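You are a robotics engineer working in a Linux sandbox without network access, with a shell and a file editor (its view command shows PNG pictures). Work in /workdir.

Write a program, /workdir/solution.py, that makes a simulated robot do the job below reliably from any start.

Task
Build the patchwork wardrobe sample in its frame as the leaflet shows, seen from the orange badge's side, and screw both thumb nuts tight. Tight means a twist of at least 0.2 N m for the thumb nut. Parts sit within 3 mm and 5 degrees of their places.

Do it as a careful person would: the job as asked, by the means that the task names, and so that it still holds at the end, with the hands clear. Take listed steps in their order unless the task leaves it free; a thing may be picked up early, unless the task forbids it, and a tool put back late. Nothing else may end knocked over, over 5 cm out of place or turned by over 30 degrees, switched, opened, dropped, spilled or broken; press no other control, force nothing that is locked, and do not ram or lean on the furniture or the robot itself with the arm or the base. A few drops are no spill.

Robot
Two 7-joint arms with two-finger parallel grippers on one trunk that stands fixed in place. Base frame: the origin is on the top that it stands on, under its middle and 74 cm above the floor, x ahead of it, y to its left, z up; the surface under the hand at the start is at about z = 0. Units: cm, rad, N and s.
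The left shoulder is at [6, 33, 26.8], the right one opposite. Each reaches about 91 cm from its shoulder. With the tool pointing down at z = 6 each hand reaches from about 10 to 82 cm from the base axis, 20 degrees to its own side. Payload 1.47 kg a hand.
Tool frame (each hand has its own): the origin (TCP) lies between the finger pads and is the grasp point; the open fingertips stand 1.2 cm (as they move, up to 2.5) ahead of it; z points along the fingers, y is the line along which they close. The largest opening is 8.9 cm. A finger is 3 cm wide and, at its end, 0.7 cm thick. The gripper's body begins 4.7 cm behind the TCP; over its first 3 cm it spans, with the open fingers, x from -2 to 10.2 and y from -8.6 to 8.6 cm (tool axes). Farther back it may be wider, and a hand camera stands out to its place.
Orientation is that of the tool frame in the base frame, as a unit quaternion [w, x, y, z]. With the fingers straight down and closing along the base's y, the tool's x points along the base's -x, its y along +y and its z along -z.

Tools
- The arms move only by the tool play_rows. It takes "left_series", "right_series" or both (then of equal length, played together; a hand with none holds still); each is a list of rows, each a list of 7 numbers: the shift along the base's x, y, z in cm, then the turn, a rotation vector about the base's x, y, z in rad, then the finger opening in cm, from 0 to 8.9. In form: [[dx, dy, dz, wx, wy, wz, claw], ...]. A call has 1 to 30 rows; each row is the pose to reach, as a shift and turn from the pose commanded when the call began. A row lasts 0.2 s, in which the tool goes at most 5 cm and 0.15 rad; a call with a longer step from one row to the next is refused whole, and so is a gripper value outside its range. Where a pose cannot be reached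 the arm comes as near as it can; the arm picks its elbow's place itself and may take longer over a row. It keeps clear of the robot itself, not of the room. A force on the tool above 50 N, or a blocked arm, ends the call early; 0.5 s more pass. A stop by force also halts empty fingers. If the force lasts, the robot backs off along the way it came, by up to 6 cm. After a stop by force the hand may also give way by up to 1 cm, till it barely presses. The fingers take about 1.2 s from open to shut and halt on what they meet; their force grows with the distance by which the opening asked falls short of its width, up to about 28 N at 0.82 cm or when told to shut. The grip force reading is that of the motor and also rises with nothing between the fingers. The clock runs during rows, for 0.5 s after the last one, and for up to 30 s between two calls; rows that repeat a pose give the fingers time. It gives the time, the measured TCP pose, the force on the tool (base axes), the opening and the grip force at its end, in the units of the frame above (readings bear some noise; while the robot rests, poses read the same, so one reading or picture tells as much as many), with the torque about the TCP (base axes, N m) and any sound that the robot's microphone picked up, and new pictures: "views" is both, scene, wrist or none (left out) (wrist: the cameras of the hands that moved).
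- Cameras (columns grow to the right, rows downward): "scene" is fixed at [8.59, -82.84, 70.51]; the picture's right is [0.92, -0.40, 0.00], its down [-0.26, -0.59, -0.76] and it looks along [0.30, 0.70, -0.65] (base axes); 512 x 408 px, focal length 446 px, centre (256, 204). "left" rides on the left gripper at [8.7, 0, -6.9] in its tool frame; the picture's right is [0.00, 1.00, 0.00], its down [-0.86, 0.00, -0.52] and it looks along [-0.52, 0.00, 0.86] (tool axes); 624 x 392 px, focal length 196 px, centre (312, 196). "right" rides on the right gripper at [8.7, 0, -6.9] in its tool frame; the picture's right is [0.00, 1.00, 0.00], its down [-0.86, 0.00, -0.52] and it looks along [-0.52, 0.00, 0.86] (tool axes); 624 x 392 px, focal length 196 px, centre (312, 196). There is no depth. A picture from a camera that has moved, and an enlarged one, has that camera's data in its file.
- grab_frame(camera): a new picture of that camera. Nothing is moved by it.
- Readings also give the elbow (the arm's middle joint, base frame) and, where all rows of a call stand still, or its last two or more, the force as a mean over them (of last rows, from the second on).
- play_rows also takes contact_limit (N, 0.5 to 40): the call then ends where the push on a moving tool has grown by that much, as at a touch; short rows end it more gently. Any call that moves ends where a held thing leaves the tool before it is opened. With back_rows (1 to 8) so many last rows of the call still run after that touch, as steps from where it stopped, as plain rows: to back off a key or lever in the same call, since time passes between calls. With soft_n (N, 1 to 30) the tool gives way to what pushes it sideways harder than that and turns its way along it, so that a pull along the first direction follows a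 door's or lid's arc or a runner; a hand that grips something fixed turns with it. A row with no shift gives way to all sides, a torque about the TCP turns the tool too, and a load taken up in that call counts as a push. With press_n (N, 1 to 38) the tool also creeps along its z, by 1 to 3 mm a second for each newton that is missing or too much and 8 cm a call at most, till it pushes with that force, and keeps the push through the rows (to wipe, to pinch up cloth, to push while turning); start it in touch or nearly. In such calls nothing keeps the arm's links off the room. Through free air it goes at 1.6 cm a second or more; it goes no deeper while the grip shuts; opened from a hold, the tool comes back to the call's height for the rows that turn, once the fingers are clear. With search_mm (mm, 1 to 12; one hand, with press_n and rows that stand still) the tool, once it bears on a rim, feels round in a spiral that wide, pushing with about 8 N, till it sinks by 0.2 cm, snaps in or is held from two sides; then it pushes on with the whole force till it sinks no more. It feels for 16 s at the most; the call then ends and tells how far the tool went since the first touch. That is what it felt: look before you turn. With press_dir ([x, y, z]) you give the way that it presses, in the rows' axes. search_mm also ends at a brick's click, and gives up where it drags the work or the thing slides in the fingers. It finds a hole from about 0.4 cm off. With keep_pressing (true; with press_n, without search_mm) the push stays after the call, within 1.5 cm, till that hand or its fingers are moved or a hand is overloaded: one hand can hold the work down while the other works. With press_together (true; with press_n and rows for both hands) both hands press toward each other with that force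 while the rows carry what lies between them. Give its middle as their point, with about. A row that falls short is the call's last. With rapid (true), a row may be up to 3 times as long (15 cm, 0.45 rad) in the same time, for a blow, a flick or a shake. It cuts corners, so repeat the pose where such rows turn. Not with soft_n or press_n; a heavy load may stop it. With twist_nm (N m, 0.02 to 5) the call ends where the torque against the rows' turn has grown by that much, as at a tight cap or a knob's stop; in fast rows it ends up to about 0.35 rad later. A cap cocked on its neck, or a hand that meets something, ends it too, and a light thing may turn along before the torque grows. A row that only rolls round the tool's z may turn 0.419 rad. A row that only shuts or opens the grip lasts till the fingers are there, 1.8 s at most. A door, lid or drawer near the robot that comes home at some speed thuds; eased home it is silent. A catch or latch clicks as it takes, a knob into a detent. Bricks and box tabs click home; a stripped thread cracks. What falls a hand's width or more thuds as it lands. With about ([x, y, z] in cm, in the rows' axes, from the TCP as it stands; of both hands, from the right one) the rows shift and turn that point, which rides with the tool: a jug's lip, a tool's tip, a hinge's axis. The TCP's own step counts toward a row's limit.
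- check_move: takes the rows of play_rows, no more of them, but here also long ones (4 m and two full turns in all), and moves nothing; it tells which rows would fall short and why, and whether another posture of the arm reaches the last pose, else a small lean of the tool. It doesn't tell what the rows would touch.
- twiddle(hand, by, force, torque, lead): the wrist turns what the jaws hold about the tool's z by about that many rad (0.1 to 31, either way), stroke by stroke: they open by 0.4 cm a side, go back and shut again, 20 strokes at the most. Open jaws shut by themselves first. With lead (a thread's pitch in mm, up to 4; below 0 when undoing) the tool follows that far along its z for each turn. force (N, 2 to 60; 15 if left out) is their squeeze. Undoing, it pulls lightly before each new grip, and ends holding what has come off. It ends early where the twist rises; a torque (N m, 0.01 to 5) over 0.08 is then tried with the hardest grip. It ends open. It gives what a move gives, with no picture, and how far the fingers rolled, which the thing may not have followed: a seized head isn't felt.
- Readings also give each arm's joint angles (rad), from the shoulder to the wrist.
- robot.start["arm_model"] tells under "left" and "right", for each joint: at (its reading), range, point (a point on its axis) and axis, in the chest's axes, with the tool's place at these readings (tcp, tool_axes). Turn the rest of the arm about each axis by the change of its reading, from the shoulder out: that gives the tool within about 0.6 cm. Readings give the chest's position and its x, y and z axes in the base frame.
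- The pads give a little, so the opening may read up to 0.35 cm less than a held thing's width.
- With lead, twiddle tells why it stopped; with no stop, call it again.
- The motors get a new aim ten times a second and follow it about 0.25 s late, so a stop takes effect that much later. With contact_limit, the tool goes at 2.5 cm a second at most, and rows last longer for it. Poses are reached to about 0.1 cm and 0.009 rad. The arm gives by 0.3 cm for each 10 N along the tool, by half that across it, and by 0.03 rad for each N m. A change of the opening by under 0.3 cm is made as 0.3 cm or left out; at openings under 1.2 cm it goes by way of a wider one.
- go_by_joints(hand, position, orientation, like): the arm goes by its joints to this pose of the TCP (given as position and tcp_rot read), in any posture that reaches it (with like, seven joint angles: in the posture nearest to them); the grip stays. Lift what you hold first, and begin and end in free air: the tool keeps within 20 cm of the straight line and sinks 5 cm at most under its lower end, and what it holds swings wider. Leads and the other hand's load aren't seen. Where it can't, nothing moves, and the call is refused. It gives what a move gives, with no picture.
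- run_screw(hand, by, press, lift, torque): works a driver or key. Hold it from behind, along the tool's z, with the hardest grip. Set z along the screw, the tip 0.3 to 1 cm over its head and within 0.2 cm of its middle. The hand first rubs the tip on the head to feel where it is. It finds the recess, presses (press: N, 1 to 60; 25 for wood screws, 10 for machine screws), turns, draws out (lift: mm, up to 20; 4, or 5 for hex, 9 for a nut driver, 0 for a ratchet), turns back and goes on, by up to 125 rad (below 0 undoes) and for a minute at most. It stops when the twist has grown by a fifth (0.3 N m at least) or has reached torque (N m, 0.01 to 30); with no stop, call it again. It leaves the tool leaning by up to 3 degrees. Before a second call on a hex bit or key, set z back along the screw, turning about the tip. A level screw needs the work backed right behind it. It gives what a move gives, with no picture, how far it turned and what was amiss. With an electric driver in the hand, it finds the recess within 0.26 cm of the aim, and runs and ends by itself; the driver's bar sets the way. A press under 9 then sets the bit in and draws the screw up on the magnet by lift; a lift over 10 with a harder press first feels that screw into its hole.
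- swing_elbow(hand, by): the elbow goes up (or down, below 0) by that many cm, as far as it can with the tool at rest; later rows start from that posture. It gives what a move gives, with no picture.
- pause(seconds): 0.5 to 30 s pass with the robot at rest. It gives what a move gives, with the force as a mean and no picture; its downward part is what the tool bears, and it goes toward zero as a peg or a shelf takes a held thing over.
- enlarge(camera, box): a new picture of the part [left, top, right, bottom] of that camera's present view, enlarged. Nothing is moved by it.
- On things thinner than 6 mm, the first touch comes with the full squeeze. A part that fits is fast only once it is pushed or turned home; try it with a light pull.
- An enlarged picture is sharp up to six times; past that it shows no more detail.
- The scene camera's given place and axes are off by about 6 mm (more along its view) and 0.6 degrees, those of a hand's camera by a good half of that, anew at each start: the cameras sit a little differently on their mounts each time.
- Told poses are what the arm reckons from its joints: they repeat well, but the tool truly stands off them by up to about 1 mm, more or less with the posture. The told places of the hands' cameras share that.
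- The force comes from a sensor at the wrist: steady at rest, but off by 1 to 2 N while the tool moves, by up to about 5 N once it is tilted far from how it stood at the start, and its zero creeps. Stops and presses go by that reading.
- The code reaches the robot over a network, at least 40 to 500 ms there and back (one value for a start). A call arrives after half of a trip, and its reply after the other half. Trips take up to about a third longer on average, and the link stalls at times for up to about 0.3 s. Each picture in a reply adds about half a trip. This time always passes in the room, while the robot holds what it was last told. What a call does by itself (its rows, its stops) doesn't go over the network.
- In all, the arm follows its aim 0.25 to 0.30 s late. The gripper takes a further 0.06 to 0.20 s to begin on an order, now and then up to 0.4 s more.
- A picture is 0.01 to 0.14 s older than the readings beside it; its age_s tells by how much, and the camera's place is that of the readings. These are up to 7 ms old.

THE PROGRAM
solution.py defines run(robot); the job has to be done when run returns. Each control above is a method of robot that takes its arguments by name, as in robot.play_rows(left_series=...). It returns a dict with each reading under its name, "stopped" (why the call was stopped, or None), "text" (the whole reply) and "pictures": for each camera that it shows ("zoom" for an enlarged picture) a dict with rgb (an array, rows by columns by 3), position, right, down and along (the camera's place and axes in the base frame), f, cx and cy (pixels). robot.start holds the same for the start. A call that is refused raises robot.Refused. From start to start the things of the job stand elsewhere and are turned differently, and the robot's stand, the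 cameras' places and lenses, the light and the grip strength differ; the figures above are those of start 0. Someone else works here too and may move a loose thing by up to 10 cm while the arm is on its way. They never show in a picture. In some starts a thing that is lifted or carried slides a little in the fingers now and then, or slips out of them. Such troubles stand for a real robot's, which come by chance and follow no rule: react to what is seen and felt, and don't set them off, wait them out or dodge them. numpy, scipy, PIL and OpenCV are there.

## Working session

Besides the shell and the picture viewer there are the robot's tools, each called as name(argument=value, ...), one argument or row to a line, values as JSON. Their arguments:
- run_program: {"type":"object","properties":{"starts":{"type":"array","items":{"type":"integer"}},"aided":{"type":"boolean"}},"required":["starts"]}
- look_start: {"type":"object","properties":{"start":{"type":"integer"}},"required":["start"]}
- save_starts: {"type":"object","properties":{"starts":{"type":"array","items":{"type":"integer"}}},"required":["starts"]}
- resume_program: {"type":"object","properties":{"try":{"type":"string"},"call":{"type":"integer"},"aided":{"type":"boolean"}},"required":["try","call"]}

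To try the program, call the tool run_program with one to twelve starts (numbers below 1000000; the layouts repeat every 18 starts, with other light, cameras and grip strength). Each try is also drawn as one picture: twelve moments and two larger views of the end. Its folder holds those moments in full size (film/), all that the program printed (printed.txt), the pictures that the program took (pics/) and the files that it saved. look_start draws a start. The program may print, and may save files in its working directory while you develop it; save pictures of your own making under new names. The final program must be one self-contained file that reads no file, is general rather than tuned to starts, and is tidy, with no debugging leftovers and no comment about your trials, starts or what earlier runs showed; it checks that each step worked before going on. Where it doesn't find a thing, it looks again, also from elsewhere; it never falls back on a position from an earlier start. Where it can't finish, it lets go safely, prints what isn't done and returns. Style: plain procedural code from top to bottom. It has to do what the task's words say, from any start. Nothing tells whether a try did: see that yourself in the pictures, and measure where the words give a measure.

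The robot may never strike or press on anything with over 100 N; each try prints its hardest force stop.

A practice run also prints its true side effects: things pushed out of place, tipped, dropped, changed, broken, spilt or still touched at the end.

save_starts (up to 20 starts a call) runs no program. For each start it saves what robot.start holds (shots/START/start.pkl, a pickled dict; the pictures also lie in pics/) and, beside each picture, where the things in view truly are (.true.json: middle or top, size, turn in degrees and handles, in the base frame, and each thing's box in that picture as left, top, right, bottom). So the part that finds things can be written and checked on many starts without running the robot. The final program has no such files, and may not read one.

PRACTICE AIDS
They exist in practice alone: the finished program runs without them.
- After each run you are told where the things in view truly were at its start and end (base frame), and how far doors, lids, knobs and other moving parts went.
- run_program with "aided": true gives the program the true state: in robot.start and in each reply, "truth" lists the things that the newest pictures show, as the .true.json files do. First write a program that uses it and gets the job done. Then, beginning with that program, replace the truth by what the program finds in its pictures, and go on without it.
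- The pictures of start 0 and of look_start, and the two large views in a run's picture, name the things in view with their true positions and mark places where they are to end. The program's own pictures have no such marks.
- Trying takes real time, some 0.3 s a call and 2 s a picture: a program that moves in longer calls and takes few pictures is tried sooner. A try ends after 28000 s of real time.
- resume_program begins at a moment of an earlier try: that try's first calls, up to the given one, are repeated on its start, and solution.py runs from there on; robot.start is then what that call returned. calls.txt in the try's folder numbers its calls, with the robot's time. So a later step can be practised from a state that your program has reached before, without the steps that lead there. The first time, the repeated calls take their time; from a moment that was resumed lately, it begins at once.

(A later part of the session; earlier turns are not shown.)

```bash
cd /workdir; cat src/a_head.py src/b_motion.py
```

```text
"""Builds the patchwork wardrobe sample: stiles, panels and strips, top rail, thumb nuts.

Lengths are in cm and angles in rad. Everything is found with the hand cameras, whose
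mounts are first calibrated on the frame. A pose is a pair (position, axes). A hand's
"bearing" is the direction, seen from above, in which its camera stands out (the tool's x).
A part's own origin is the middle of its top face; the fingers close along its y.
The frame's x points away from the badge and its y to the left.
"""
from collections import Counter
from itertools import chain, islice, product

import cv2
import numpy as np
from scipy import fft, ndimage
from scipy.optimize import least_squares
from scipy.spatial.distance import cdist
from scipy.spatial.transform import Rotation

HANDS = ("right", "left")
OTHER = {"right": "left", "left": "right"}
SIDE = {"right": -1.0, "left": 1.0}
SHOULDER = {"right": np.array([6.0, -33.0, 26.8]), "left": np.array([6.0, 33.0, 26.8])}
CAMERA = np.array([8.7, 0.0, -6.9])
CAMERA_AXES = np.array([[0.0, -0.8563, -0.5165], [1.0, 0.0, 0.0], [0.0, -0.5165, 0.8563]])
WIDE_OPEN = 8.9
UP = np.array([0.0, 0.0, 1.0])
FACES = Rotation.create_group("O")    # the 24 ways to lay a box down

# The leaflet's steps, each a list of (kind, colour, bay or side), with the left one as 1 and the right one as -1.
STRIPS = [("strip", "brass", 1), ("strip", "brass", 0), ("strip", "brass", -1)]
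LEAFLET = [[("stile", "metal", 1), ("stile", "metal", -1)],
           [("tall", "dark", 1), ("medium", "red", 0), ("medium", "white", -1)], STRIPS,
           [("medium", "brown", 1), ("tall", "white", 0), ("low", "brown", -1)], STRIPS,
           [("low", "white", 1), ("low", "dark", 0), ("tall", "red", -1)],
           [("rail", "metal", 0)], [("nut", "black", 1), ("nut", "black", -1)]]
SIZE = {"strip": (11.0, 1.0, 1.2), "low": (11.0, 1.0, 2.8), "medium": (11.0, 1.0, 4.4), "tall": (11.0, 1.0, 6.8),
        "stile": (1.9, 2.0, 18.6), "rail": (38.0, 2.2, 1.3), "nut": (2.6, 2.6, 1.65)}
PANELS = ("low", "medium", "tall")
BARS = ("strip", *PANELS)
BEVEL = 0.04
BAY_PITCH = 11.92
SILL = 4.0          # height of the bottom rail, on which the panels stand
STILE_TOP = 20.4
POST_TOP = 20.5
STUD_TOP = 23.2
RACK_FLOOR = 0.6
STAND_FLOOR = 0.8
EASEL_TOP = 27.5

robot = None
state = {}


class Trouble(Exception):
    """A step did not work."""


def check(condition, complaint):
    if not condition:
        raise Trouble(complaint)


# ---------------------------------------------------------------- poses and moves

def wrap(angle):
    return (angle + np.pi) % (2 * np.pi) - np.pi


def heading(angle):
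    return np.array([np.cos(angle), np.sin(angle), 0.0])


def turn(vector):
    return Rotation.from_rotvec(vector).as_matrix()


def turn_vector(matrix):
    return Rotation.from_matrix(matrix).as_rotvec()


def compose(outer, inner):
    return outer[0] + outer[1] @ inner[0], outer[1] @ inner[1]


def inverse(pose):
    return -pose[0] @ pose[1], pose[1].T


def posed(points, pose):
    return points @ pose[1].T + pose[0]


def backed(pose, distance):
    """The tool's pose drawn back along the fingers."""
    return pose[0] - distance * pose[1][:, 2], pose[1]


def shifted(pose, shift):
    return pose[0] + shift, pose[1]


def pointing_down(bearing):
    """Tool axes with the fingers straight down and the camera towards the bearing."""
    return np.column_stack([heading(bearing), heading(bearing - np.pi / 2), -UP])


def shortest_turn(start, end):
    """The least rotation vector that takes one direction into another."""
    axis = np.cross(start, end)
    size = np.linalg.norm(axis)
    return axis / size * np.arctan2(size, start @ end) if size > 1e-9 else np.zeros(3)


def lean_and_bearing(axes):
    lean = shortest_turn(-UP, axes[:, 2])
    x = turn(-lean) @ axes[:, 0]
    return lean, np.arctan2(x[1], x[0])


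def polar(hand, position):
    """Radius and azimuth of a point about the hand's shoulder."""
    d = position[:2] - SHOULDER[hand][:2]
    return np.hypot(*d), np.arctan2(d[1], d[0])


def around(hand, radius, azimuth, height):
    return SHOULDER[hand] * [1, 1, 0] + radius * heading(azimuth) + height * UP


def measured(hand):
    w, x, y, z = state["reply"][hand + "_tcp_rot"]
    return np.array(state["reply"][hand + "_position"]), Rotation.from_quat([x, y, z, w]).as_matrix()


def finger_gap(hand):
    return state["reply"][hand + "_finger_gap"]


def as_rows(hand, poses):
    """Rows for the poses, with turns that run on smoothly past half a turn."""
    (origin, origin_axes), rows, last = state["aim"][hand], [], np.zeros(3)
    for position, axes in poses:
        w = turn_vector(axes @ origin_axes.T)
        whole_turn = 2 * np.pi * w / max(np.linalg.norm(w), 1e-9)
        last = min((w, w - whole_turn), key=lambda option: np.linalg.norm(option - last))
        rows.append([float(v) for v in (*(position - origin), *last, state["claw"][hand])])
    return rows


def play(hand, poses, **options):
    """Plays poses (position, axes) as rows; gives why the arm stopped short, or None."""
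    for first in range(0, len(poses), 30):
        chunk = poses[first:first + 30]
        start = state["aim"][hand]
        state["reply"] = robot.play_rows(**{hand + "_series": as_rows(hand, chunk)}, **options)
        position, axes = measured(hand)
        goal, goal_axes = chunk[-1]
        error, twist = position - goal, turn_vector(axes @ goal_axes.T)
        stopped = state["reply"]["stopped"]
        if not stopped and np.linalg.norm(error) < 0.5 and np.linalg.norm(twist) < 0.04:
            state["aim"][hand] = goal + 0.15 * error, turn(0.15 * twist) @ goal_axes
            continue
        state["aim"][hand] = position, axes
        if stopped and "row's line" in stopped:
            line = straight([start] + chunk, 0.02, 0.002)
            state["aim"][hand] = min(line, key=lambda pose: np.linalg.norm(pose[0] - position))
        return stopped or "the arm fell short"
    return None


def straight(poses, step, turn_step=0.12):
    """Poses along straight lines through the given ones, in steps no longer than asked."""
    out = []
    for (p0, axes0), (p1, axes1) in zip(poses, poses[1:]):
        w = turn_vector(axes1 @ axes0.T)
        n = int(max(np.linalg.norm(p1 - p0) / step, np.linalg.norm(w) / turn_step)) + 1
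        out += [(p0 + (p1 - p0) * i / n, turn(w * i / n) @ axes0) for i in range(1, n + 1)]
    return out


def move(hand, position, axes=None, step=2.5, rest=0, **options):
    """Goes straight to a pose and rests there for some rows."""
    axes = state["aim"][hand][1] if axes is None else axes
    poses = straight([state["aim"][hand], (position, axes)], step)
    return play(hand, poses + poses[-1:] * rest, **options)


def settle(hand, pose, tries=3):
    """Goes to a pose and trims what the readings show to be left over."""
    aim = pose
    for _ in range(tries):
        move(hand, *aim)
        position, axes = measured(hand)
        error, twist = pose[0] - position, turn_vector(pose[1] @ axes.T)
        if np.linalg.norm(error[:2]) < 0.05 and np.abs(twist).max() < 0.0035:
            return
        aim = aim[0] + 0.7 * error, turn(0.7 * twist) @ aim[1]


def set_claw(hand, opening):
    state["claw"][hand] = opening
    return play(hand, [state["aim"][hand]] * 2)


def wrist_roll(hand, position, axes):
    """The camera's bearing from the arm's outward direction; the wrist ends near half a turn."""
    return wrap(lean_and_bearing(axes)[1] - polar(hand, position)[1])


def wrist_centre(hand, position, axes):
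    outward = heading(polar(hand, position - 24.7 * axes[:, 2])[1])
    across = outward - axes[:, 2] * (outward @ axes[:, 2])
    return position - 24.7 * axes[:, 2] - 7.6 * across / np.linalg.norm(across)


def elbow_when_up(hand, pose):
    wrist = wrist_centre(hand, *pose)
    span = np.linalg.norm(wrist - SHOULDER[hand])
    way = (wrist - SHOULDER[hand]) / span
    along = np.clip((span ** 2 + 29.8 ** 2 - 35.1 ** 2) / (2 * span), -29.8, 29.8)
    above = (UP - way * way[2]) / np.hypot(*way[:2])
    return SHOULDER[hand] + along * way + np.sqrt(29.8 ** 2 - along ** 2) * above


def beyond_table(hand, pose):
    """How far the hand, or what it holds, juts out past the table's far edge toward the wall."""
    points = np.concatenate([cube([2.8, 0, -8], [15.2, 10.4, 8]), cube([0, 0, -25], [9, 9, 0])])
    if state["held"] and state["held"]["hand"] == hand:
        points = np.concatenate([points, corners_of(state["held"]["part"]["kind"], state["held"]["pose"])])
    return posed(points, pose)[:, 0].max() - state["far edge"]


def in_reach(hand, position, axes):
    arm = wrist_centre(hand, position, axes) - SHOULDER[hand]
    return (15.0 < np.linalg.norm(arm) < 64.0 and np.hypot(*arm[:2]) > 11.0
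            and abs(wrist_roll(hand, position, axes)) < 2.8 and beyond_table(hand, (position, axes)) < 0.5)


def highest(radius):
    """How high the TCP gets at this radius, pointing down."""
    return 2.1 + np.sqrt(max(63.5 ** 2 - (radius - 7.6) ** 2, 0))


def farthest(height):
    return 7.6 + np.sqrt(63.5 ** 2 - (height - 2.1) ** 2)


def swing(hand, corners):
    """Poses through the given ones that swing about the shoulder and keep within the wrist's range."""
    figures = [np.r_[polar(hand, p), p[2], wrist_roll(hand, p, axes), lean_and_bearing(axes)[0]]
               for p, axes in corners]
    poses = corners[:1]
    for start, end in zip(figures, figures[1:]):
        change = end - start
        shift = np.linalg.norm(change[:3] * [1, max(start[0], end[0]), 1])
        twist = abs(change[1] + change[3]) + np.linalg.norm(change[4:])
        if shift > 0.05 or twist > 0.005:
            for t in [*np.linspace(0, 1, int(max(shift / 3.8, twist / 0.13)) + 2)[1:], 1.0]:
                radius, azimuth, height, roll, *lean = start + t * change
                pose = around(hand, radius, azimuth, height), turn(lean) @ pointing_down(azimuth + roll)
                poses.append(shifted(pose, -max(beyond_table(hand, pose) - 0.5, 0) * heading(0)))
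    return straight(poses + corners[-1:], 4.8, 0.145)


def way_up(hand, pose, height):
    """The corners of the way from a pose up to a travelling height."""
    radius, azimuth = polar(hand, pose[0])
    if pose[0][2] >= height and radius <= farthest(height):
        return [pose]
    radius = max(radius, 25.0)
    upright = pointing_down(lean_and_bearing(pose[1])[1])
    return [pose, (around(hand, radius, azimuth, max(min(height, highest(radius)), pose[0][2])), upright),
            (around(hand, min(radius, farthest(height)), azimuth, height), upright)]


def route(hand, start, end, height):
    return swing(hand, way_up(hand, start, height) + way_up(hand, end, height)[::-1])


def can_follow(hand, poses):
    """Whether the arm can follow the poses from where it is without meeting the robot itself."""
    spaced = [poses[i] for i in np.unique(np.linspace(0, len(poses) - 1, 30).round().astype(int))]
    try:
        text = robot.check_move(**{hand + "_series": as_rows(hand, spaced)})["text"]
    except robot.Refused as refusal:
        text = str(refusal)
    if "every row is in reach" not in text: print("CANNOT", hand, poses[-1][0].round(), text[text.find("("):][:70])  # DEV
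    return "every row is in reach" in text


def raise_elbow(hand):
    """Swings the elbow back up where it has sunk sideways toward the work."""
    sunk = elbow_when_up(hand, measured(hand))[2] - state["reply"][hand + "_elbow"][2]
    if sunk > 4.0:
        print("ELBOW", hand, round(sunk), state["reply"][hand + "_joint angles"], end=" ")  # DEV
        state["reply"] = robot.swing_elbow(hand=hand, by=float(sunk - 0.5))
        print(round(elbow_when_up(hand, measured(hand))[2] - state["reply"][hand + "_elbow"][2]), state["reply"][hand + "_joint angles"], state["reply"]["stopped"], np.round(measured(hand)[0] - state["aim"][hand][0], 2))  # DEV


def travel(hand, pose, height=33.0):
    """Goes up to a travelling height, across, and down to a pose."""
    down = way_up(hand, pose, height)[::-1]
    for corners in [way_up(hand, state["aim"][hand], height) + down[:1]] + [down] * (len(down) > 1):
        stopped = play(hand, swing(hand, [state["aim"][hand]] + corners[1:]))
        if stopped: print("SHORT", measured(hand)[0], state["reply"][hand + "_joint angles"], [l for l in state["reply"]["text"].split("\n") if len(l) > 75 and "axes" not in l])  # DEV
        check(not stopped, f"the {hand} hand did not get to {np.round(pose[0])}: {stopped}")
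        raise_elbow(hand)


def park(hand):
    """Takes the hand out to its side, clear of the work and of the other arm."""
    pose = around(hand, 42.0, 1.6 * SIDE[hand], 38.0), pointing_down(1.6 * SIDE[hand])
    if np.linalg.norm(state["aim"][hand][0] - pose[0]) > 2.0:
        travel(hand, pose)


def relax(hand):
    """Brings an empty arm back to its usual posture if its joints have wound away from it."""
    azimuth = polar(hand, state["aim"][hand][0])[1]
    third = -0.42 * (SIDE[hand] * azimuth + 0.7)
    if abs(state["reply"][hand + "_joint angles"][2] - third) > 0.7:
        travel(hand, (around(hand, 42.0, azimuth, 42.0), pointing_down(azimuth)))
        print("RELAX", hand, state["reply"][hand + "_joint angles"], end=" ")  # DEV
        state["reply"] = robot.go_by_joints(hand=hand, position=state["reply"][hand + "_position"],
                                            orientation=state["reply"][hand + "_tcp_rot"],
                                            like=[-SIDE[hand] * azimuth - third, -0.2, third, 1.7, 0.0, 1.6, 0.0])
        state["aim"][hand] = measured(hand)
        print(state["reply"][hand + "_joint angles"], state["reply"]["stopped"])  # DEV
```

```bash
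cd /workdir; cat src/g_plan.py
```

```text
# ---------------------------------------------------------------- planning

FINGERTIP = 2.49
HOVER = 9.0
GRIP_DEPTH = {"stile": 3.6, "strip": 0.95, "rail": 1.08, "nut": 1.15, **dict.fromkeys(PANELS, 1.2)}


def grip_on(kind, offset=None, lean=0.0, twist=0.0, face=np.eye(3), shallow=0.0):
    """How to take a part over one of its faces, with the tool's pose in the part's axes as it comes and once it holds.

    Bars are taken off their middle, so that the camera clears the stiles. The closing jaws undo a twist.
    """
    offset = 1.2 * (kind in BARS) if offset is None else offset
    _, width, height = np.abs(SIZE[kind] @ face)
    top = height / 2 * face[:, 2] - SIZE[kind][2] / 2 * UP, face
    depth = min(GRIP_DEPTH[kind], height - 0.2 - 1.5 * abs(np.sin(lean))) - shallow
    tip, axes = np.array([offset, 0, -depth]), turn([0, lean, 0]) @ pointing_down(0)
    return dict(width=width, opening=width + (2.2 if kind == "stile" else 1.4) + 3.3 * abs(twist) - 1.5 * shallow,
                coming=compose(top, backed((tip, turn(twist * UP) @ axes), FINGERTIP)),
                holding=compose(top, backed((tip, axes), FINGERTIP)), by_top=face[2, 2] > 0.9,
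                depth=GRIP_DEPTH[kind], cost=2 * abs(lean) + 4 * abs(twist) + 0.1 * abs(offset) + 8 * shallow)


def in_frame(hand, point, angle=0.0):
    """A pose given in the frame's own axes, as this hand reckons it."""
    middle, yaw = state["frame"][hand]
    return placed(np.array(point, float), middle, yaw), turn((yaw + angle) * UP)


def frame_box(half_depth, half_length, height=STUD_TOP, y=0.0):
    return in_frame("right", [0, y, height])[0], state["frame"]["right"][1], half_depth, half_length


def box_round(kind, pose):
    """The upright box round a part: (middle of its top, angle, half length, half width)."""
    spans = pose[1][:2] * SIZE[kind]
    angle = np.arctan2(*spans[::-1, np.linalg.norm(spans, axis=0).argmax()])
    corners = placed(corners_of(kind, pose), 0, -angle)
    low, high = corners.min(0), corners.max(0)
    top = placed(np.r_[(low + high)[:2] / 2, high[2] + (kind == "stile")], 0, angle)
    return top, angle, *(high - low)[:2] / 2


def filled_up_to(bay):
    return SILL + sum(SIZE[kind][2] for kind, _, where in state["done"] if kind in BARS and where == bay)


def obstacles(without=None):
    """Upright boxes for all that stands on the table."""
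    stiles = [side for kind, _, side in state["done"] if kind == "stile"]
    boxes = [frame_box(4.5, 20.0, 1.6), frame_box(1.2, 19.0, 21.8 if ("rail", "metal", 0) in state["done"] else SILL)]
    boxes += [frame_box(0.5, 5.5, filled_up_to(bay), bay * BAY_PITCH) for bay in (-1, 0, 1)]
    boxes += [frame_box(1.0, 1.0, STUD_TOP + 0.5, y * BAY_PITCH / 2) for y in (-3, 3, *stiles)]
    boxes += [(SHOULDER[hand] + 3 * UP, angle, 4.5, 2.6) for hand in HANDS for angle in np.arange(3) * np.pi / 3]
    boxes += [(11 * UP, 0.0, 4.5, 4.5), (60 * UP, 0.0, 2.5, 2.5), *state["easel"]]
    boxes += [(np.array([state["far edge"] + 11.5, 0, 90]), 0.0, 10.0, 150.0)]
    boxes += [(np.r_[position[:2], 3.5], 0.0, 3.0, 3.0) for position, _ in state["empty stands"]]
    return boxes + [box_round(part["kind"], part["pose"]) for part in state["parts"] if part is not without]


def clearance(points, boxes):
    """The least distance from points to upright boxes."""
    least = np.inf
    for top, angle, *half in boxes:
        local = (points[points[:, 2] < top[2] + 4] - top) @ turn(angle * UP)
        beyond = np.c_[np.abs(local[:, :2]) - half, local[:, 2]]
        distance = np.linalg.norm(np.maximum(beyond, 0), axis=1) + np.minimum(beyond.max(1), 0)
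        least = distance.min(initial=least)
    return least


def hand_shape(opening):
    """Points on the fingers, the gripper, the camera and the wrist, in the tool's axes."""
    rises = np.arange(0, 7.3, 1.2)
    widths = opening / 2 + np.minimum(0.7 + 0.45 * rises, 4.15)
    layers = [oblong(-1.5, 1.5, -width, width, FINGERTIP - rise, 1.6) for rise, width in zip(rises, widths)]
    layers += [oblong(-x, x, -5.2, 5.2, z, 1.8) for x, z in ((2, -4.7), (2.5, -7), (3.75, -9.5), (3.75, -12))]
    layers += [oblong(2, 10.4, -2.2, 2.2, z, 1.8) for z in (-4.7, -7, -9)]
    layers += [ring(0, 0, z, 4.4) for z in np.arange(-14.5, -30, -2.5)]
    return np.concatenate(layers)[:, 0]


def part_shape(kind):
    """Points on a part's sides, in its own axes."""
    length, width, height = SIZE[kind]
    levels = np.linspace(-height, 0, int(height / 2) + 2)
    return np.concatenate([oblong(-length / 2, length / 2, -width / 2, width / 2, z, 1.5)[:, 0] for z in levels])


def arm_underside(hand, pose):
    """Points along the underside of the forearm and the wrist, with the elbow up."""
    elbow, wrist = elbow_when_up(hand, pose), wrist_centre(hand, *pose)
    line = strokes([(elbow + wrist) / 2, wrist, backed(pose, 24.7)[0]], 2.0)[:, 0]
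    return np.concatenate([line + [x, y, -4.8] for x in (-2, 2) for y in (-2, 2)])


def room_along(hand, poses, shape, boxes):
    """How near the arm, with this shape at its end, comes to the boxes on its way through the poses."""
    points = [np.concatenate([posed(shape, pose), arm_underside(hand, pose)]) for pose in poses]
    return clearance(np.concatenate(points), boxes)


def cost_to_reach(hand, pose, opening, boxes):
    """A price for bringing the open hand to a pose on the table; infinite where it cannot be done."""
    if pose[1][2, 2] > -0.5 or not (in_reach(hand, *pose) and in_reach(hand, *backed(pose, HOVER))):
        return np.inf
    hover, shape = backed(pose, HOVER), hand_shape(opening)
    room = room_along(hand, [pose], shape, boxes) if posed(shape, pose)[:, 2].min() > 0.05 else 0
    if room > 0.15:
        way = straight([pose, hover], 3.0) + swing(hand, way_up(hand, hover, 33.0))[::2]
        room = min(room, room_along(hand, way, shape, boxes))
    return 1 / min(room, 3.0) + strain(hand, pose) if room > 0.15 else np.inf


def strain(hand, pose):
    """A price for working very near or very far."""
    return ((np.linalg.norm(wrist_centre(hand, *pose) - SHOULDER[hand]) - 39) / 25) ** 4


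def pose_of(part, turned):
    return part["pose"][0], part["pose"][1] @ turn(turned * UP)


def pick_pose(way):
    return compose(pose_of(way["part"], way["turned"]), way["coming"])


def cost_of_failures(hand, pose):
    """A price for trying again what went wrong before."""
    same = [np.linalg.norm(pose[0] - position) < 1.5 and np.linalg.norm(pose[1] - axes) < 0.3
            for failed, (position, axes) in state["failed"] if failed == hand]
    return 0.3 * bool(same) + (0, 4, np.inf)[min(sum(same), 2)]


def ways_to_take(part, grips):
    """All ways in which a part can be picked up, the best first."""
    boxes, ways = obstacles(part), []
    for hand in HANDS:
        for turned in np.arange(0, 6.2, np.pi / 4 if part["kind"] == "nut" else np.pi):
            for grip in grips:
                way = dict(grip, hand=hand, part=part, turned=turned)
                pick = pick_pose(way)
                way["cost"] += cost_to_reach(hand, pick, grip["opening"], boxes) + cost_of_failures(hand, pick)
                ways.append(way)
    return sorted((way for way in ways if way["cost"] < np.inf), key=lambda way: way["cost"])


def seats(hand, step):
    """The poses that a step's part may take in the frame; in a side bay, the camera keeps away from the post."""
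    kind, _, bay = step
    if kind == "stile":
        return [in_frame(hand, [0, bay * BAY_PITCH / 2, STILE_TOP], angle) for angle in (0, np.pi)]
    if kind == "rail":
        return [in_frame(hand, [0, 0, POST_TOP + SIZE[kind][2]], side * np.pi / 2) for side in (-1, 1)]
    if kind == "nut":
        top = [0, 1.5 * BAY_PITCH * bay, STUD_TOP + 0.85]
        return [in_frame(hand, top, polar(hand, in_frame(hand, top)[0])[1])]
    top = [0, bay * BAY_PITCH, filled_up_to(bay) + SIZE[kind][2]]
    return [in_frame(hand, top, side * np.pi / 2) for side in (-1, 1) if side != bay]


def before_seat(way, seat):
    """The tool's poses on the last of the way to a seat: well clear of the frame, then just beside it."""
    hand, kind = way["hand"], way["part"]["kind"]
    height = STILE_TOP + 7 if kind == "stile" else STUD_TOP + SIZE[kind][2] + (3.0 if kind == "nut" else 2.0)
    position, axes = compose((np.r_[seat[0][:2], height], seat[1]), way["holding"])
    front = -heading(state["frame"][hand][1])
    axes = turn(-0.3 * np.sign(wrist_roll(hand, position, axes)) * (kind == "stile") * UP) @ axes
    turned = turn(-0.3 * np.sign(wrist_roll(hand, position, axes)) * (kind != "rail") * UP) @ axes
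    for distance in (10.0, 6.5, -5.0):
        clear = position + distance * front, turned
        if in_reach(hand, *clear) and strain(hand, clear) < 0.6:
            break
    return [clear, (position + 3.0 * front, axes)]


def carrying_height(way):
    """How high the tool goes so that the part clears the easel."""
    corners = corners_of(way["part"]["kind"], inverse(way["holding"]))
    return EASEL_TOP + 1.5 + corners[:, 2].max()


def way_to_seat(way, seat):
    poses = before_seat(way, seat)
    return route(way["hand"], backed(pick_pose(way), HOVER), poses[0], carrying_height(way)) + poses[1:]


def cost_to_carry(way, seat):
    """A price for carrying a part, taken in this way, to a seat."""
    hand, part, poses = way["hand"], way["part"], way_to_seat(way, seat)
    ends = before_seat(way, seat) + [compose(seat, way["holding"])]
    if not all(in_reach(hand, *pose) for pose in ends):
        return np.inf
    room = room_along(hand, poses, posed(part_shape(part["kind"]), inverse(way["holding"])), obstacles(part))
    twist = abs(wrist_roll(hand, *poses[0]) - wrist_roll(hand, *poses[-1]))
    return 0.5 / min(room, 1.5) + 0.03 * twist + strain(hand, poses[-1]) if room > 0.3 else np.inf


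def twists_for(part):
    """How far the jaws may come askew: a bar on the open table turns with them."""
    return (0, 0.3, -0.3) if part["rest"] == "table" and part["kind"] in BARS else (0,)


def direct_plans(step, part):
    """All ways to take a part straight to its seat."""
    plans = [dict(way, cost=way["cost"] + cost_to_carry(way, seat), step=step, seat=seat, then=set_in)
             for way in ways_to_take(part, [grip_on(step[0], twist=twist) for twist in twists_for(part)])
             for seat in seats(way["hand"], step)]
    return [plan for plan in plans if plan["cost"] < np.inf]


def free_poses(part, axes):
    """Poses with these axes, turned to any side, in which a part rests on open table; the handiest first."""
    boxes, shape = obstacles(part), part_shape(part["kind"]) @ axes.T
    middle = np.r_[shape.mean(0)[:2], shape[:, 2].min()]
    for spot in sorted(state["free spots"], key=lambda spot: max(abs(polar(hand, spot)[0] - 42) for hand in HANDS)):
        for angle in np.arange(4) * np.pi / 4:
            points = placed(shape - middle, spot, angle)
            if open_table(points).min() > 1.5 and clearance(points, boxes) > 3.5:
                yield placed(-middle, spot, angle), turn(angle * UP) @ axes


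def handy_poses(part, step):
    """Free poses from which an upright part can go straight to its seat."""
    return (pose for pose in free_poses(part, np.eye(3))
            if any(plan["cost"] < 2 for plan in direct_plans(step, dict(part, pose=pose, rest="table"))))


def places_to_put(way, poses):
    """Those of the poses, or the same turned half round, in which a part taken in this way can be set down."""
    boxes, shape = obstacles(way["part"]), posed(hand_shape(way["opening"]), way["holding"])
    for position, axes in poses:
        middle = corners_of(way["part"]["kind"], (position, axes)).mean(0) * [1, 1, 0]
        for pose in ((position, axes), (placed(position - middle, middle, np.pi), turn(np.pi * UP) @ axes)):
            pose = shifted(pose, max(0.1 - posed(shape, pose)[:, 2].min(), 0) * UP)
            tool = compose(pose, way["holding"])
            if cost_of_failures(way["hand"], tool) < 4 and cost_to_reach(way["hand"], tool, way["opening"], boxes) < 2:
                yield pose


def can_take(way, *further):
    """Asks the robot whether the hand gets to a part and on through further poses, with the other hand out of its way."""
    hand, pick = way["hand"], pick_pose(way)
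    park(OTHER[hand])
    there = route(hand, state["aim"][hand], backed(pick, HOVER), 33.0)
    return can_follow(hand, there + [pick]) and (not further or can_follow(hand, there + list(further)))


def parts_for(step):
    return [part for part in state["parts"] if (part["kind"], part["colour"]) == step[:2]]


def plan_direct(steps):
    """The best plan for any of these steps, or None."""
    plans = [plan for step in steps for part in parts_for(step) for plan in direct_plans(step, part)]
    for plan in sorted(plans, key=lambda plan: plan["cost"]):
        if can_take(plan, *way_to_seat(plan, plan["seat"])):
            return plan
    return None


def plan_detour(step, part):
    """A plan to move an upright part that cannot go straight to its seat to a handier spot, or None."""
    if step[0] == "stile" or part["pose"][1][2, 2] < 0.8:
        return None
    grips = [grip_on(step[0], offset, lean, twist) for offset in ((1.2, -3.5, 3.5) if step[0] in BARS else (0,))
             for lean in (0, 0.35, -0.35, 0.6, -0.6, 0.85, -0.85) for twist in twists_for(part)]
    ways = ways_to_take(part, grips)
    poses = list(islice(handy_poses(part, step), 20)) if ways else []
    for way in ways:
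        if any(places_to_put(way, poses)) and can_take(way):
            return dict(way, step=step, then=put_down)
    return None
```

```bash
cd /workdir; cat src/h_handle.py src/i_build.py
```

```text
# ---------------------------------------------------------------- picking up and putting down

def measure_part(hand, part, turned):
    """Sets a part's pose by what the hovering hand sees of it; tells whether it shows where it should."""
    def outline(figures, picture):
        return placed(shape, figures[:3], figures[3])

    kind, shape, (position, axes) = part["kind"], part_top(part["kind"]), part["pose"]
    length, width, height = SIZE[kind]
    if part["rest"] == "fallen":
        pictures = zoom_pictures(hand, corners_of(kind, part["pose"], 1.0))
        pose, share = fit_pose(pictures, kind, part["pose"], [0.3, 0.3, 0.05], 0.02)
        print("PART fallen", kind, (pose[0] - position).round(2), turn_vector(pose[1] @ axes.T).round(2), round(share, 2))  # DEV
        if share > 0.45:
            part["pose"] = pose
        return share > 0.3
    box = cube([0, 0, -height / 2 * (kind in BARS)], [min(length, 15) + 2, width + 2, height * (kind in BARS)])
    pictures = zoom_pictures(hand, posed(box, part["pose"]))
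    if kind == "stile":
        guesses = [(STAND_FLOOR + height, "stand", quarter) for quarter in (0, np.pi / 2)]
    else:
        guesses = [(top, rest, 0) for _, top, rest in resting_ways(kind)]
    angle = np.arctan2(axes[1, 0], axes[0, 0]) + turned
    fits = [(*fit_outline(pictures, outline, [*position[:2], top, angle + quarter], [1, 1, 0.05, 0.1],
                          [(0.8, 0.25), *FINE], kind == "nut"), top, rest) for top, rest, quarter in guesses]
    figures, share, top, rest = max(fits, key=lambda fit: fit[1] + 0.25 * (fit[3] == part["rest"]))
    print("PART", kind, (figures - [*position, angle]).round(2), np.round([f[1] for f in fits], 2), rest)  # DEV
    if share > 0.6:
        part.update(pose=(np.r_[figures[:2], top], turn((figures[3] - turned) * UP)), rest=rest)
    return share > 0.6


def aim_at(plan):
    """Comes down over the plan's part, measuring it on the way; tells whether the plan still fits.

    From close by, a fallen part may be hidden by what it lies against.
    """
    hand, part, before = plan["hand"], plan["part"], pick_pose(plan)
    state["claw"][hand] = plan["opening"]
    travel(hand, backed(before, HOVER))
    for gap, may_be_hidden in ((2.0, False), (1.0, part["rest"] == "fallen")):
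        if not (measure_part(hand, part, plan["turned"]) or may_be_hidden):
            state["lost"] = part, before[0]
            raise Trouble(f"the {part['kind']} is not where it was seen")
        if np.linalg.norm(turn_vector(pick_pose(plan)[1] @ before[1].T)) > 0.3:
            return False
        stopped = move(hand, *backed(pick_pose(plan), gap + plan["depth"]), contact_limit=8.0)
        check(not stopped, f"the hand met something on its way to the {part['kind']}")
    return True


def holds_part():
    held = state["held"]
    return abs(finger_gap(held["hand"]) - held["width"]) < 0.4


def check_grip():
    check(holds_part(), f"the {state['held']['part']['kind']} is not in the fingers")


def forget(part):
    state["parts"] = [other for other in state["parts"] if other is not part]


def pick_up(plan):
    """Takes the part and lifts it; notes how it should sit in the hand."""
    hand, part, kind, pick = plan["hand"], plan["part"], plan["part"]["kind"], pick_pose(plan)
    check(descend(hand, pick, 6.0)[0] < 0.3, f"the fingers met something on their way to the {kind}")
    set_claw(hand, 0.0)
    state["held"], state["lost"] = dict(plan, pose=inverse(plan["holding"])), (part, pick[0])
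    print("  gap", finger_gap(hand), plan["width"])  # DEV
    check_grip()
    forget(part)
    if kind in ("strip", "stile"):
        other_width = sum(sorted(SIZE[kind])[:2]) - plan["width"]
        if abs(finger_gap(hand) - other_width) < 0.4 * abs(plan["width"] - other_width):
            quarter = turn(np.pi / 2 * np.eye(3)[np.argmax(SIZE[kind])])
            state["parts"].append(noted(part, with_axes(kind, part["pose"], part["pose"][1] @ quarter)))
            state["lost"] = None
            let_go(HOVER)
            raise Trouble(f"the {kind} lies on another side than it seemed")
    if part["rest"] == "stand":
        state["empty stands"].append(part["pose"])
    lifted = shifted(pick, 3.5 * UP)
    stopped = play(hand, straight([state["aim"][hand], lifted], 0.9) + straight([lifted, backed(pick, HOVER)], 2.5))
    check(not stopped, f"the {kind} did not come up: {stopped}")


def descend(hand, pose, limit, beyond=0.0):
    """Feels its way down to a pose, slowly at the end; gives how far above it the tool stopped, and if by a touch."""
    near = shifted(pose, 0.5 * UP)
    poses = straight([state["aim"][hand], near], 0.5, 0.03) + straight([near, shifted(pose, -beyond * UP)], 0.13)
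    stopped = play(hand, poses + poses[-1:], contact_limit=limit)
    print("  down", round(measured(hand)[0][2] - pose[0][2], 2), (measured(hand)[0] - pose[0])[:2].round(2), state["reply"][hand + "_wrist_force"], stopped and stopped[:70])  # DEV
    return measured(hand)[0][2] - pose[0][2], bool(stopped)


def pictures_of_held(poses):
    """Enlarged pictures of the held part, with the tool in each of the poses."""
    held, pictures = state["held"], []
    hand, kind = held["hand"], held["part"]["kind"]
    length, width, height = SIZE[kind]
    boxes = [cube([0, 0, -height / 2 - 0.3], [min(length, 14) + 1, width + 1, height + 2])]
    if kind == "stile":
        boxes = [cube([0, 0, -0.8], [3, 3, 4.6]), cube([0, 0, -16], [3.5, 3, 10])]
    for pose in poses:
        stopped = move(hand, *pose) if np.linalg.norm(pose[0] - state["aim"][hand][0]) > 0.3 else None
        check(not stopped, f"the {kind} was stopped on its way: {stopped}")
        check_grip()
        pictures += [dict(picture, tool=measured(hand)) for box in boxes
                     for picture in zoom_pictures(hand, posed(box, compose(measured(hand), held["pose"])))]
    return pictures


def measure_held(poses):
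    """Finds how the part sits between the fingers, where it may have slid or tipped; tells if it shows clearly."""
    def sitting(figures):
        return compose((figures[:3] + tip, turn(figures[3:])), shifted(held["pose"], -tip))

    def outline(figures, picture):
        return posed(shape, compose(picture["tool"], sitting(figures)))

    def fit(slide, pitch, leeway):
        return fit_outline(pictures, outline, [0, 0, slide, 0, pitch, 0],
                           [0.4, 0.15, 0.06 * leeway, 0.008, 0.01 * leeway, 0.008], [(0.4, 0.25), *FINE], kind == "nut")

    held, tip = state["held"], 2.0 * UP
    kind, pictures = held["part"]["kind"], pictures_of_held(poses)
    shape = part_in_hand(kind)
    figures, share = fit(0, 0, 1)
    first = share  # DEV
    if share < 0.9:
        depth, tilt = FINGERTIP - held["pose"][0][2], 0.035 if kind == "stile" else 0.11
        fits = [fit(slide, step * tilt, 5) for slide in np.arange(depth - GRIP_DEPTH[kind], depth - 0.2, 0.45)
                for step in range(-3, 4)]
        figures, share = max([(figures, share + 0.1), *fits], key=lambda found: found[1])
    print("HELD", kind, figures.round(3), round(first, 2), round(share, 2))  # DEV
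    if share > 0.7:
        held["pose"] = sitting(figures)
    return share > 0.7


def tool_for(pose):
    """The tool's pose that brings the held part to this pose."""
    return compose(pose, inverse(state["held"]["pose"]))


def carry(pose):
    """Takes the held part high over everything, until the tool is in this pose."""
    travel(state["held"]["hand"], pose, carrying_height(state["held"]))
    check_grip()


def can_carry(*poses):
    hand = state["held"]["hand"]
    return can_follow(hand, route(hand, state["aim"][hand], poses[0], carrying_height(state["held"])) + list(poses))


def let_go(rise):
    """Opens the fingers and draws them back."""
    held, state["held"] = state["held"], None
    set_claw(held["hand"], held["opening"])
    move(held["hand"], *backed(state["aim"][held["hand"]], rise))


def lower_onto_table(poses):
    """Sets the held part down in the first of the poses that the hand gets to; gives that pose."""
    held = state["held"]
    pose = next((pose for pose in places_to_put(held, poses)
                 if can_carry(tool_for(shifted(pose, HOVER * UP)), tool_for(pose))), None)
    check(pose, f"there is no room to put the {held['part']['kind']} down")
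    state["trying"] = held["hand"], tool_for(pose)
    carry(tool_for(shifted(pose, HOVER * UP)))
    if held["by_top"] and abs(held["holding"][1][0, 2]) < 0.1:
        measure_held([state["aim"][held["hand"]]])
    stopped = move(held["hand"], *tool_for(shifted(pose, 4 * UP)), contact_limit=6.0)
    check(not stopped and descend(held["hand"], tool_for(pose), 4.0, 0.3)[0] < 1.0, "the way down to the table is blocked")
    check_grip()
    let_go(HOVER)
    return pose


def put_down(plan):
    """Stands the held part upright on a handy spot."""
    pose = lower_onto_table(chain(handy_poses(plan["part"], plan["step"]), free_poses(plan["part"], np.eye(3))))
    state["parts"].append(dict(plan["part"], pose=pose, rest="table"))
    state["lost"] = None


# ---------------------------------------------------------------- building

LOWEST_IN_BAY = 11.0    # below this height of the TCP the camera would meet the stile
DIP = 0.17              # the tilt with which a bar's first end enters its groove


def measure_frame(hand, shape, box):
    """How far a piece of the frame, given in the frame's axes, is from where it is expected; and how well it shows."""
    def outline(figures, picture):
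        return posed(shape, frame) + [*figures, 0]

    frame = in_frame(hand, [0, 0, 0])
    pictures = zoom_pictures(hand, posed(box, frame))
    figures, share = fit_outline(pictures, outline, [0, 0], [0.3, 0.3], [(0.4, 0.1), (0.1, 0.07), (0, 0.07)])
    print("FRAME", figures.round(2), round(share, 2))  # DEV
    return np.r_[figures, 0], share


def upright_shift(hand, number):
    """How far the top of a post (-3, 3) or stile (-1, 1) stands from where it is expected."""
    top = np.array([0, number * BAY_PITCH / 2, STILE_TOP])
    shape = post_top(np.sign(number)) if abs(number) == 3 else part_top("stile") + top
    shift, share = measure_frame(hand, shape, cube(top, [3, 3, 1]))
    check(share > 0.5, "the top of an upright is not seen where it belongs")
    return shift


def camera_side(hand, seat):
    """1 if the camera stands out to the frame's left when a part is in this seat, -1 if to its right."""
    return round(seat[1][:, 0] @ heading(state["frame"][hand][1] + np.pi / 2))


def true_seat(plan):
    """Measures the held part and, from just beside the frame, where its seat really is."""
    hand, seat, (kind, _, bay) = plan["hand"], plan["seat"], plan["step"]
    poses = before_seat(plan, seat)
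    check(measure_held(poses) or measure_held(poses), f"the {kind} is not seen clearly in the hand")
    if kind == "stile":
        shift, share = measure_frame(hand, frame_base(), cube([0, bay * BAY_PITCH / 2, SILL], [4, 5, 0]))
    elif kind == "nut":
        top = np.array([0, 1.5 * BAY_PITCH * bay, STUD_TOP])
        shift, share = measure_frame(hand, ring(*top, 0.21), cube(top, [2, 2, 2]))
    else:
        shift, share = upright_shift(hand, 2 * bay + camera_side(hand, seat)), 1.0
    return shifted(seat, shift * (share > 0.45))


def feel_in(find_seat, rise, step):
    """Lowers the held part from this high onto its seat; where it misses, measures again and tries round about."""
    hand, kind = state["held"]["hand"], state["held"]["part"]["kind"]
    near, far = ([step * size * heading(angle) for angle in np.arange(count) * 2 * np.pi / count]
                 for size, count in ((1, 6), (1.8, 10)))
    for shifts in ([0], [0, *near[::2]], [0, *near[1::2]], far[::2], far[1::2]):
        seat = find_seat()
        for shift in shifts:
            settle(hand, tool_for(shifted(seat, shift + rise * UP)))
            above = state["aim"][hand]
            touched = play(hand, straight([above, shifted(above, -(rise + 0.6) * UP)], 0.2), contact_limit=5.0)
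            left = measured(hand)[0][2] - tool_for(seat)[0][2]
            print("  feel", np.round(shift, 2), round(left, 2), state["reply"][hand + "_wrist_force"], bool(touched))  # DEV
            check_grip()
            if touched and abs(left) < 0.35:
                return
            move(hand, *above)
        move(hand, *shifted(above, 2 * UP))
    raise Trouble(f"the {kind} did not go home")


def slide_in(seat):
    """Dips a bar's end under the camera into its groove, pushes it home there, levels the bar and slides it down.

    Tells whether the bar was felt to stand on its seat; the lowest ones glide the last of the way by themselves.
    """
    def dipped(gap, height, tilt):
        axes = seat[1] @ turn([0, tilt, 0])
        return tool_for((web - gap * along + height * UP - axes @ corner, axes))

    hand, kind = state["held"]["hand"], state["held"]["part"]["kind"]
    along, corner = seat[1][:, 0], np.array([SIZE[kind][0] / 2, 0, -SIZE[kind][2]])
    web = seat[0] * [1, 1, 0] + 5.56 * along
    home = tool_for(seat)
    short = max(LOWEST_IN_BAY - home[0][2], 0)
    move(hand, *dipped(0.2, STUD_TOP + 0.3, DIP))
    check_grip()
    dip = (straight([state["aim"][hand], dipped(0.2, 21.0, DIP)], 0.5)
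           + straight([dipped(0.2, 21.0, DIP), dipped(0.2, 19.9, DIP)], 0.2))
    level = straight([dip[-1], dipped(-0.04, 19.9, 0.07), dipped(-0.07, 19.9, 0), dipped(0.06, 19.3, 0)], 0.2, 0.02)
    stopped = play(hand, dip, contact_limit=5.0) or play(hand, level, contact_limit=15.0)
    print("  level", state["reply"][hand + "_wrist_force"], stopped)  # DEV
    check(not stopped, f"the {kind} did not enter its grooves")
    left, _ = descend(hand, shifted(home, short * UP), 8.0, 0 if short else 0.25)
    check(left < 0.9, f"the {kind} stuck on its way down")
    return not short and abs(left) < 0.15 and holds_part()


def tighten(hand, seat):
    """Lets go of the nut on its stud, takes it anew and turns it until the wrist feels it tight."""
    centre, opening = compose(measured(hand), state["held"]["pose"])[0], state["held"]["opening"]
    let_go(0)
    height = seat[0][2] + FINGERTIP - GRIP_DEPTH["nut"]
    settle(hand, (np.r_[centre[:2], height], pointing_down(lean_and_bearing(measured(hand)[1])[1])))
    for _ in range(5):
        state["reply"] = robot.twiddle(hand=hand, by=31.0, force=15.0, torque=0.3, lead=1.0)
        state["aim"][hand], state["claw"][hand] = measured(hand), opening
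        print("  twiddle", state["reply"]["stopped"], measured(hand)[0], state["reply"]["text"][-36:].split())  # DEV
        if state["reply"]["stopped"]:
            break
    tight = "torque asked for" in (state["reply"]["stopped"] or "") and measured(hand)[0][2] < height - 0.3
    move(hand, *backed(state["aim"][hand], HOVER))
    check(tight, "the nut did not come tight on the rail")


def is_seated(hand, kind, seat):
    """Looks from the front whether a bar's top edges lie as low as they should."""
    def outline(figures, picture):
        return posed(edges, shifted(seat, figures[0] * UP))

    edges = np.concatenate([strokes([[-1.2, y, 0], [4, y, 0]], 0.5) for y in (BEVEL - 0.5, 0.5 - BEVEL)])
    position, axes = state["aim"][hand]
    above = np.r_[position[:2], max(position[2], 28.0)]
    beside = np.r_[compose(seat, grip_on(kind)["holding"])[0][:2], 28.0] - 10 * heading(state["frame"][hand][1])
    play(hand, straight([(position, axes), (above, axes), (beside, seat[1] @ pointing_down(0))], 2.5))
    pictures = zoom_pictures(hand, posed(cube([1.4, 0, 0], [6.2, 3, 1]), seat))
    (rise,), share = fit_outline(pictures, outline, [0], [0.3], [(0.15, 0.15), (0, 0.15)])
    print("SEATED", round(rise, 2), round(share, 2))  # DEV
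    return share > 0.6 and abs(rise) < 0.5


def press_down(hand, kind, seat):
    """Pushes a bar that may have stuck in its grooves down with the shut fingers."""
    position, axes = compose(seat, backed((0.8 * heading(0), pointing_down(0)), FINGERTIP))
    state["claw"][hand] = 0.0
    move(hand, np.r_[state["aim"][hand][0][:2], 32.0])
    move(hand, np.r_[position[:2], 32.0], axes)
    descend(hand, (np.r_[position[:2], max(position[2], LOWEST_IN_BAY)], axes), 12.0, 0.2)
    move(hand, np.r_[position[:2], 32.0])
    state["claw"][hand] = grip_on(kind)["opening"]


def set_in(plan):
    """Brings the held part into its seat in the frame."""
    hand, seat, (kind, _, bay) = plan["hand"], plan["seat"], plan["step"]
    carry(before_seat(plan, seat)[0])
    if kind == "nut":
        feel_in(lambda: true_seat(plan), 1.2, 0.11)
        tighten(hand, seat)
    elif kind == "stile":
        feel_in(lambda: true_seat(plan), 2.7, 0.13)
        let_go(HOVER)
        upright_shift(hand, bay)
    elif kind == "rail":
        feel_in(lambda: true_seat(plan), STUD_TOP - POST_TOP + 0.4, 0.13)
        let_go(HOVER)
    else:
        seat = true_seat(plan)
        try:
            felt = slide_in(seat)
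        except Trouble:
            felt = False
            if holds_part():
                raise
        let_go(max(28.0 - state["aim"][hand][0][2], 0))
        if not (felt or is_seated(hand, kind, seat)):
            press_down(hand, kind, seat)
            check(is_seated(hand, kind, seat), f"the {kind} is not in its seat")
    state["done"].append(plan["step"])
    state["seated"].append((kind, seat))
    state.update(lost=None, failed=[], tries=0)
```

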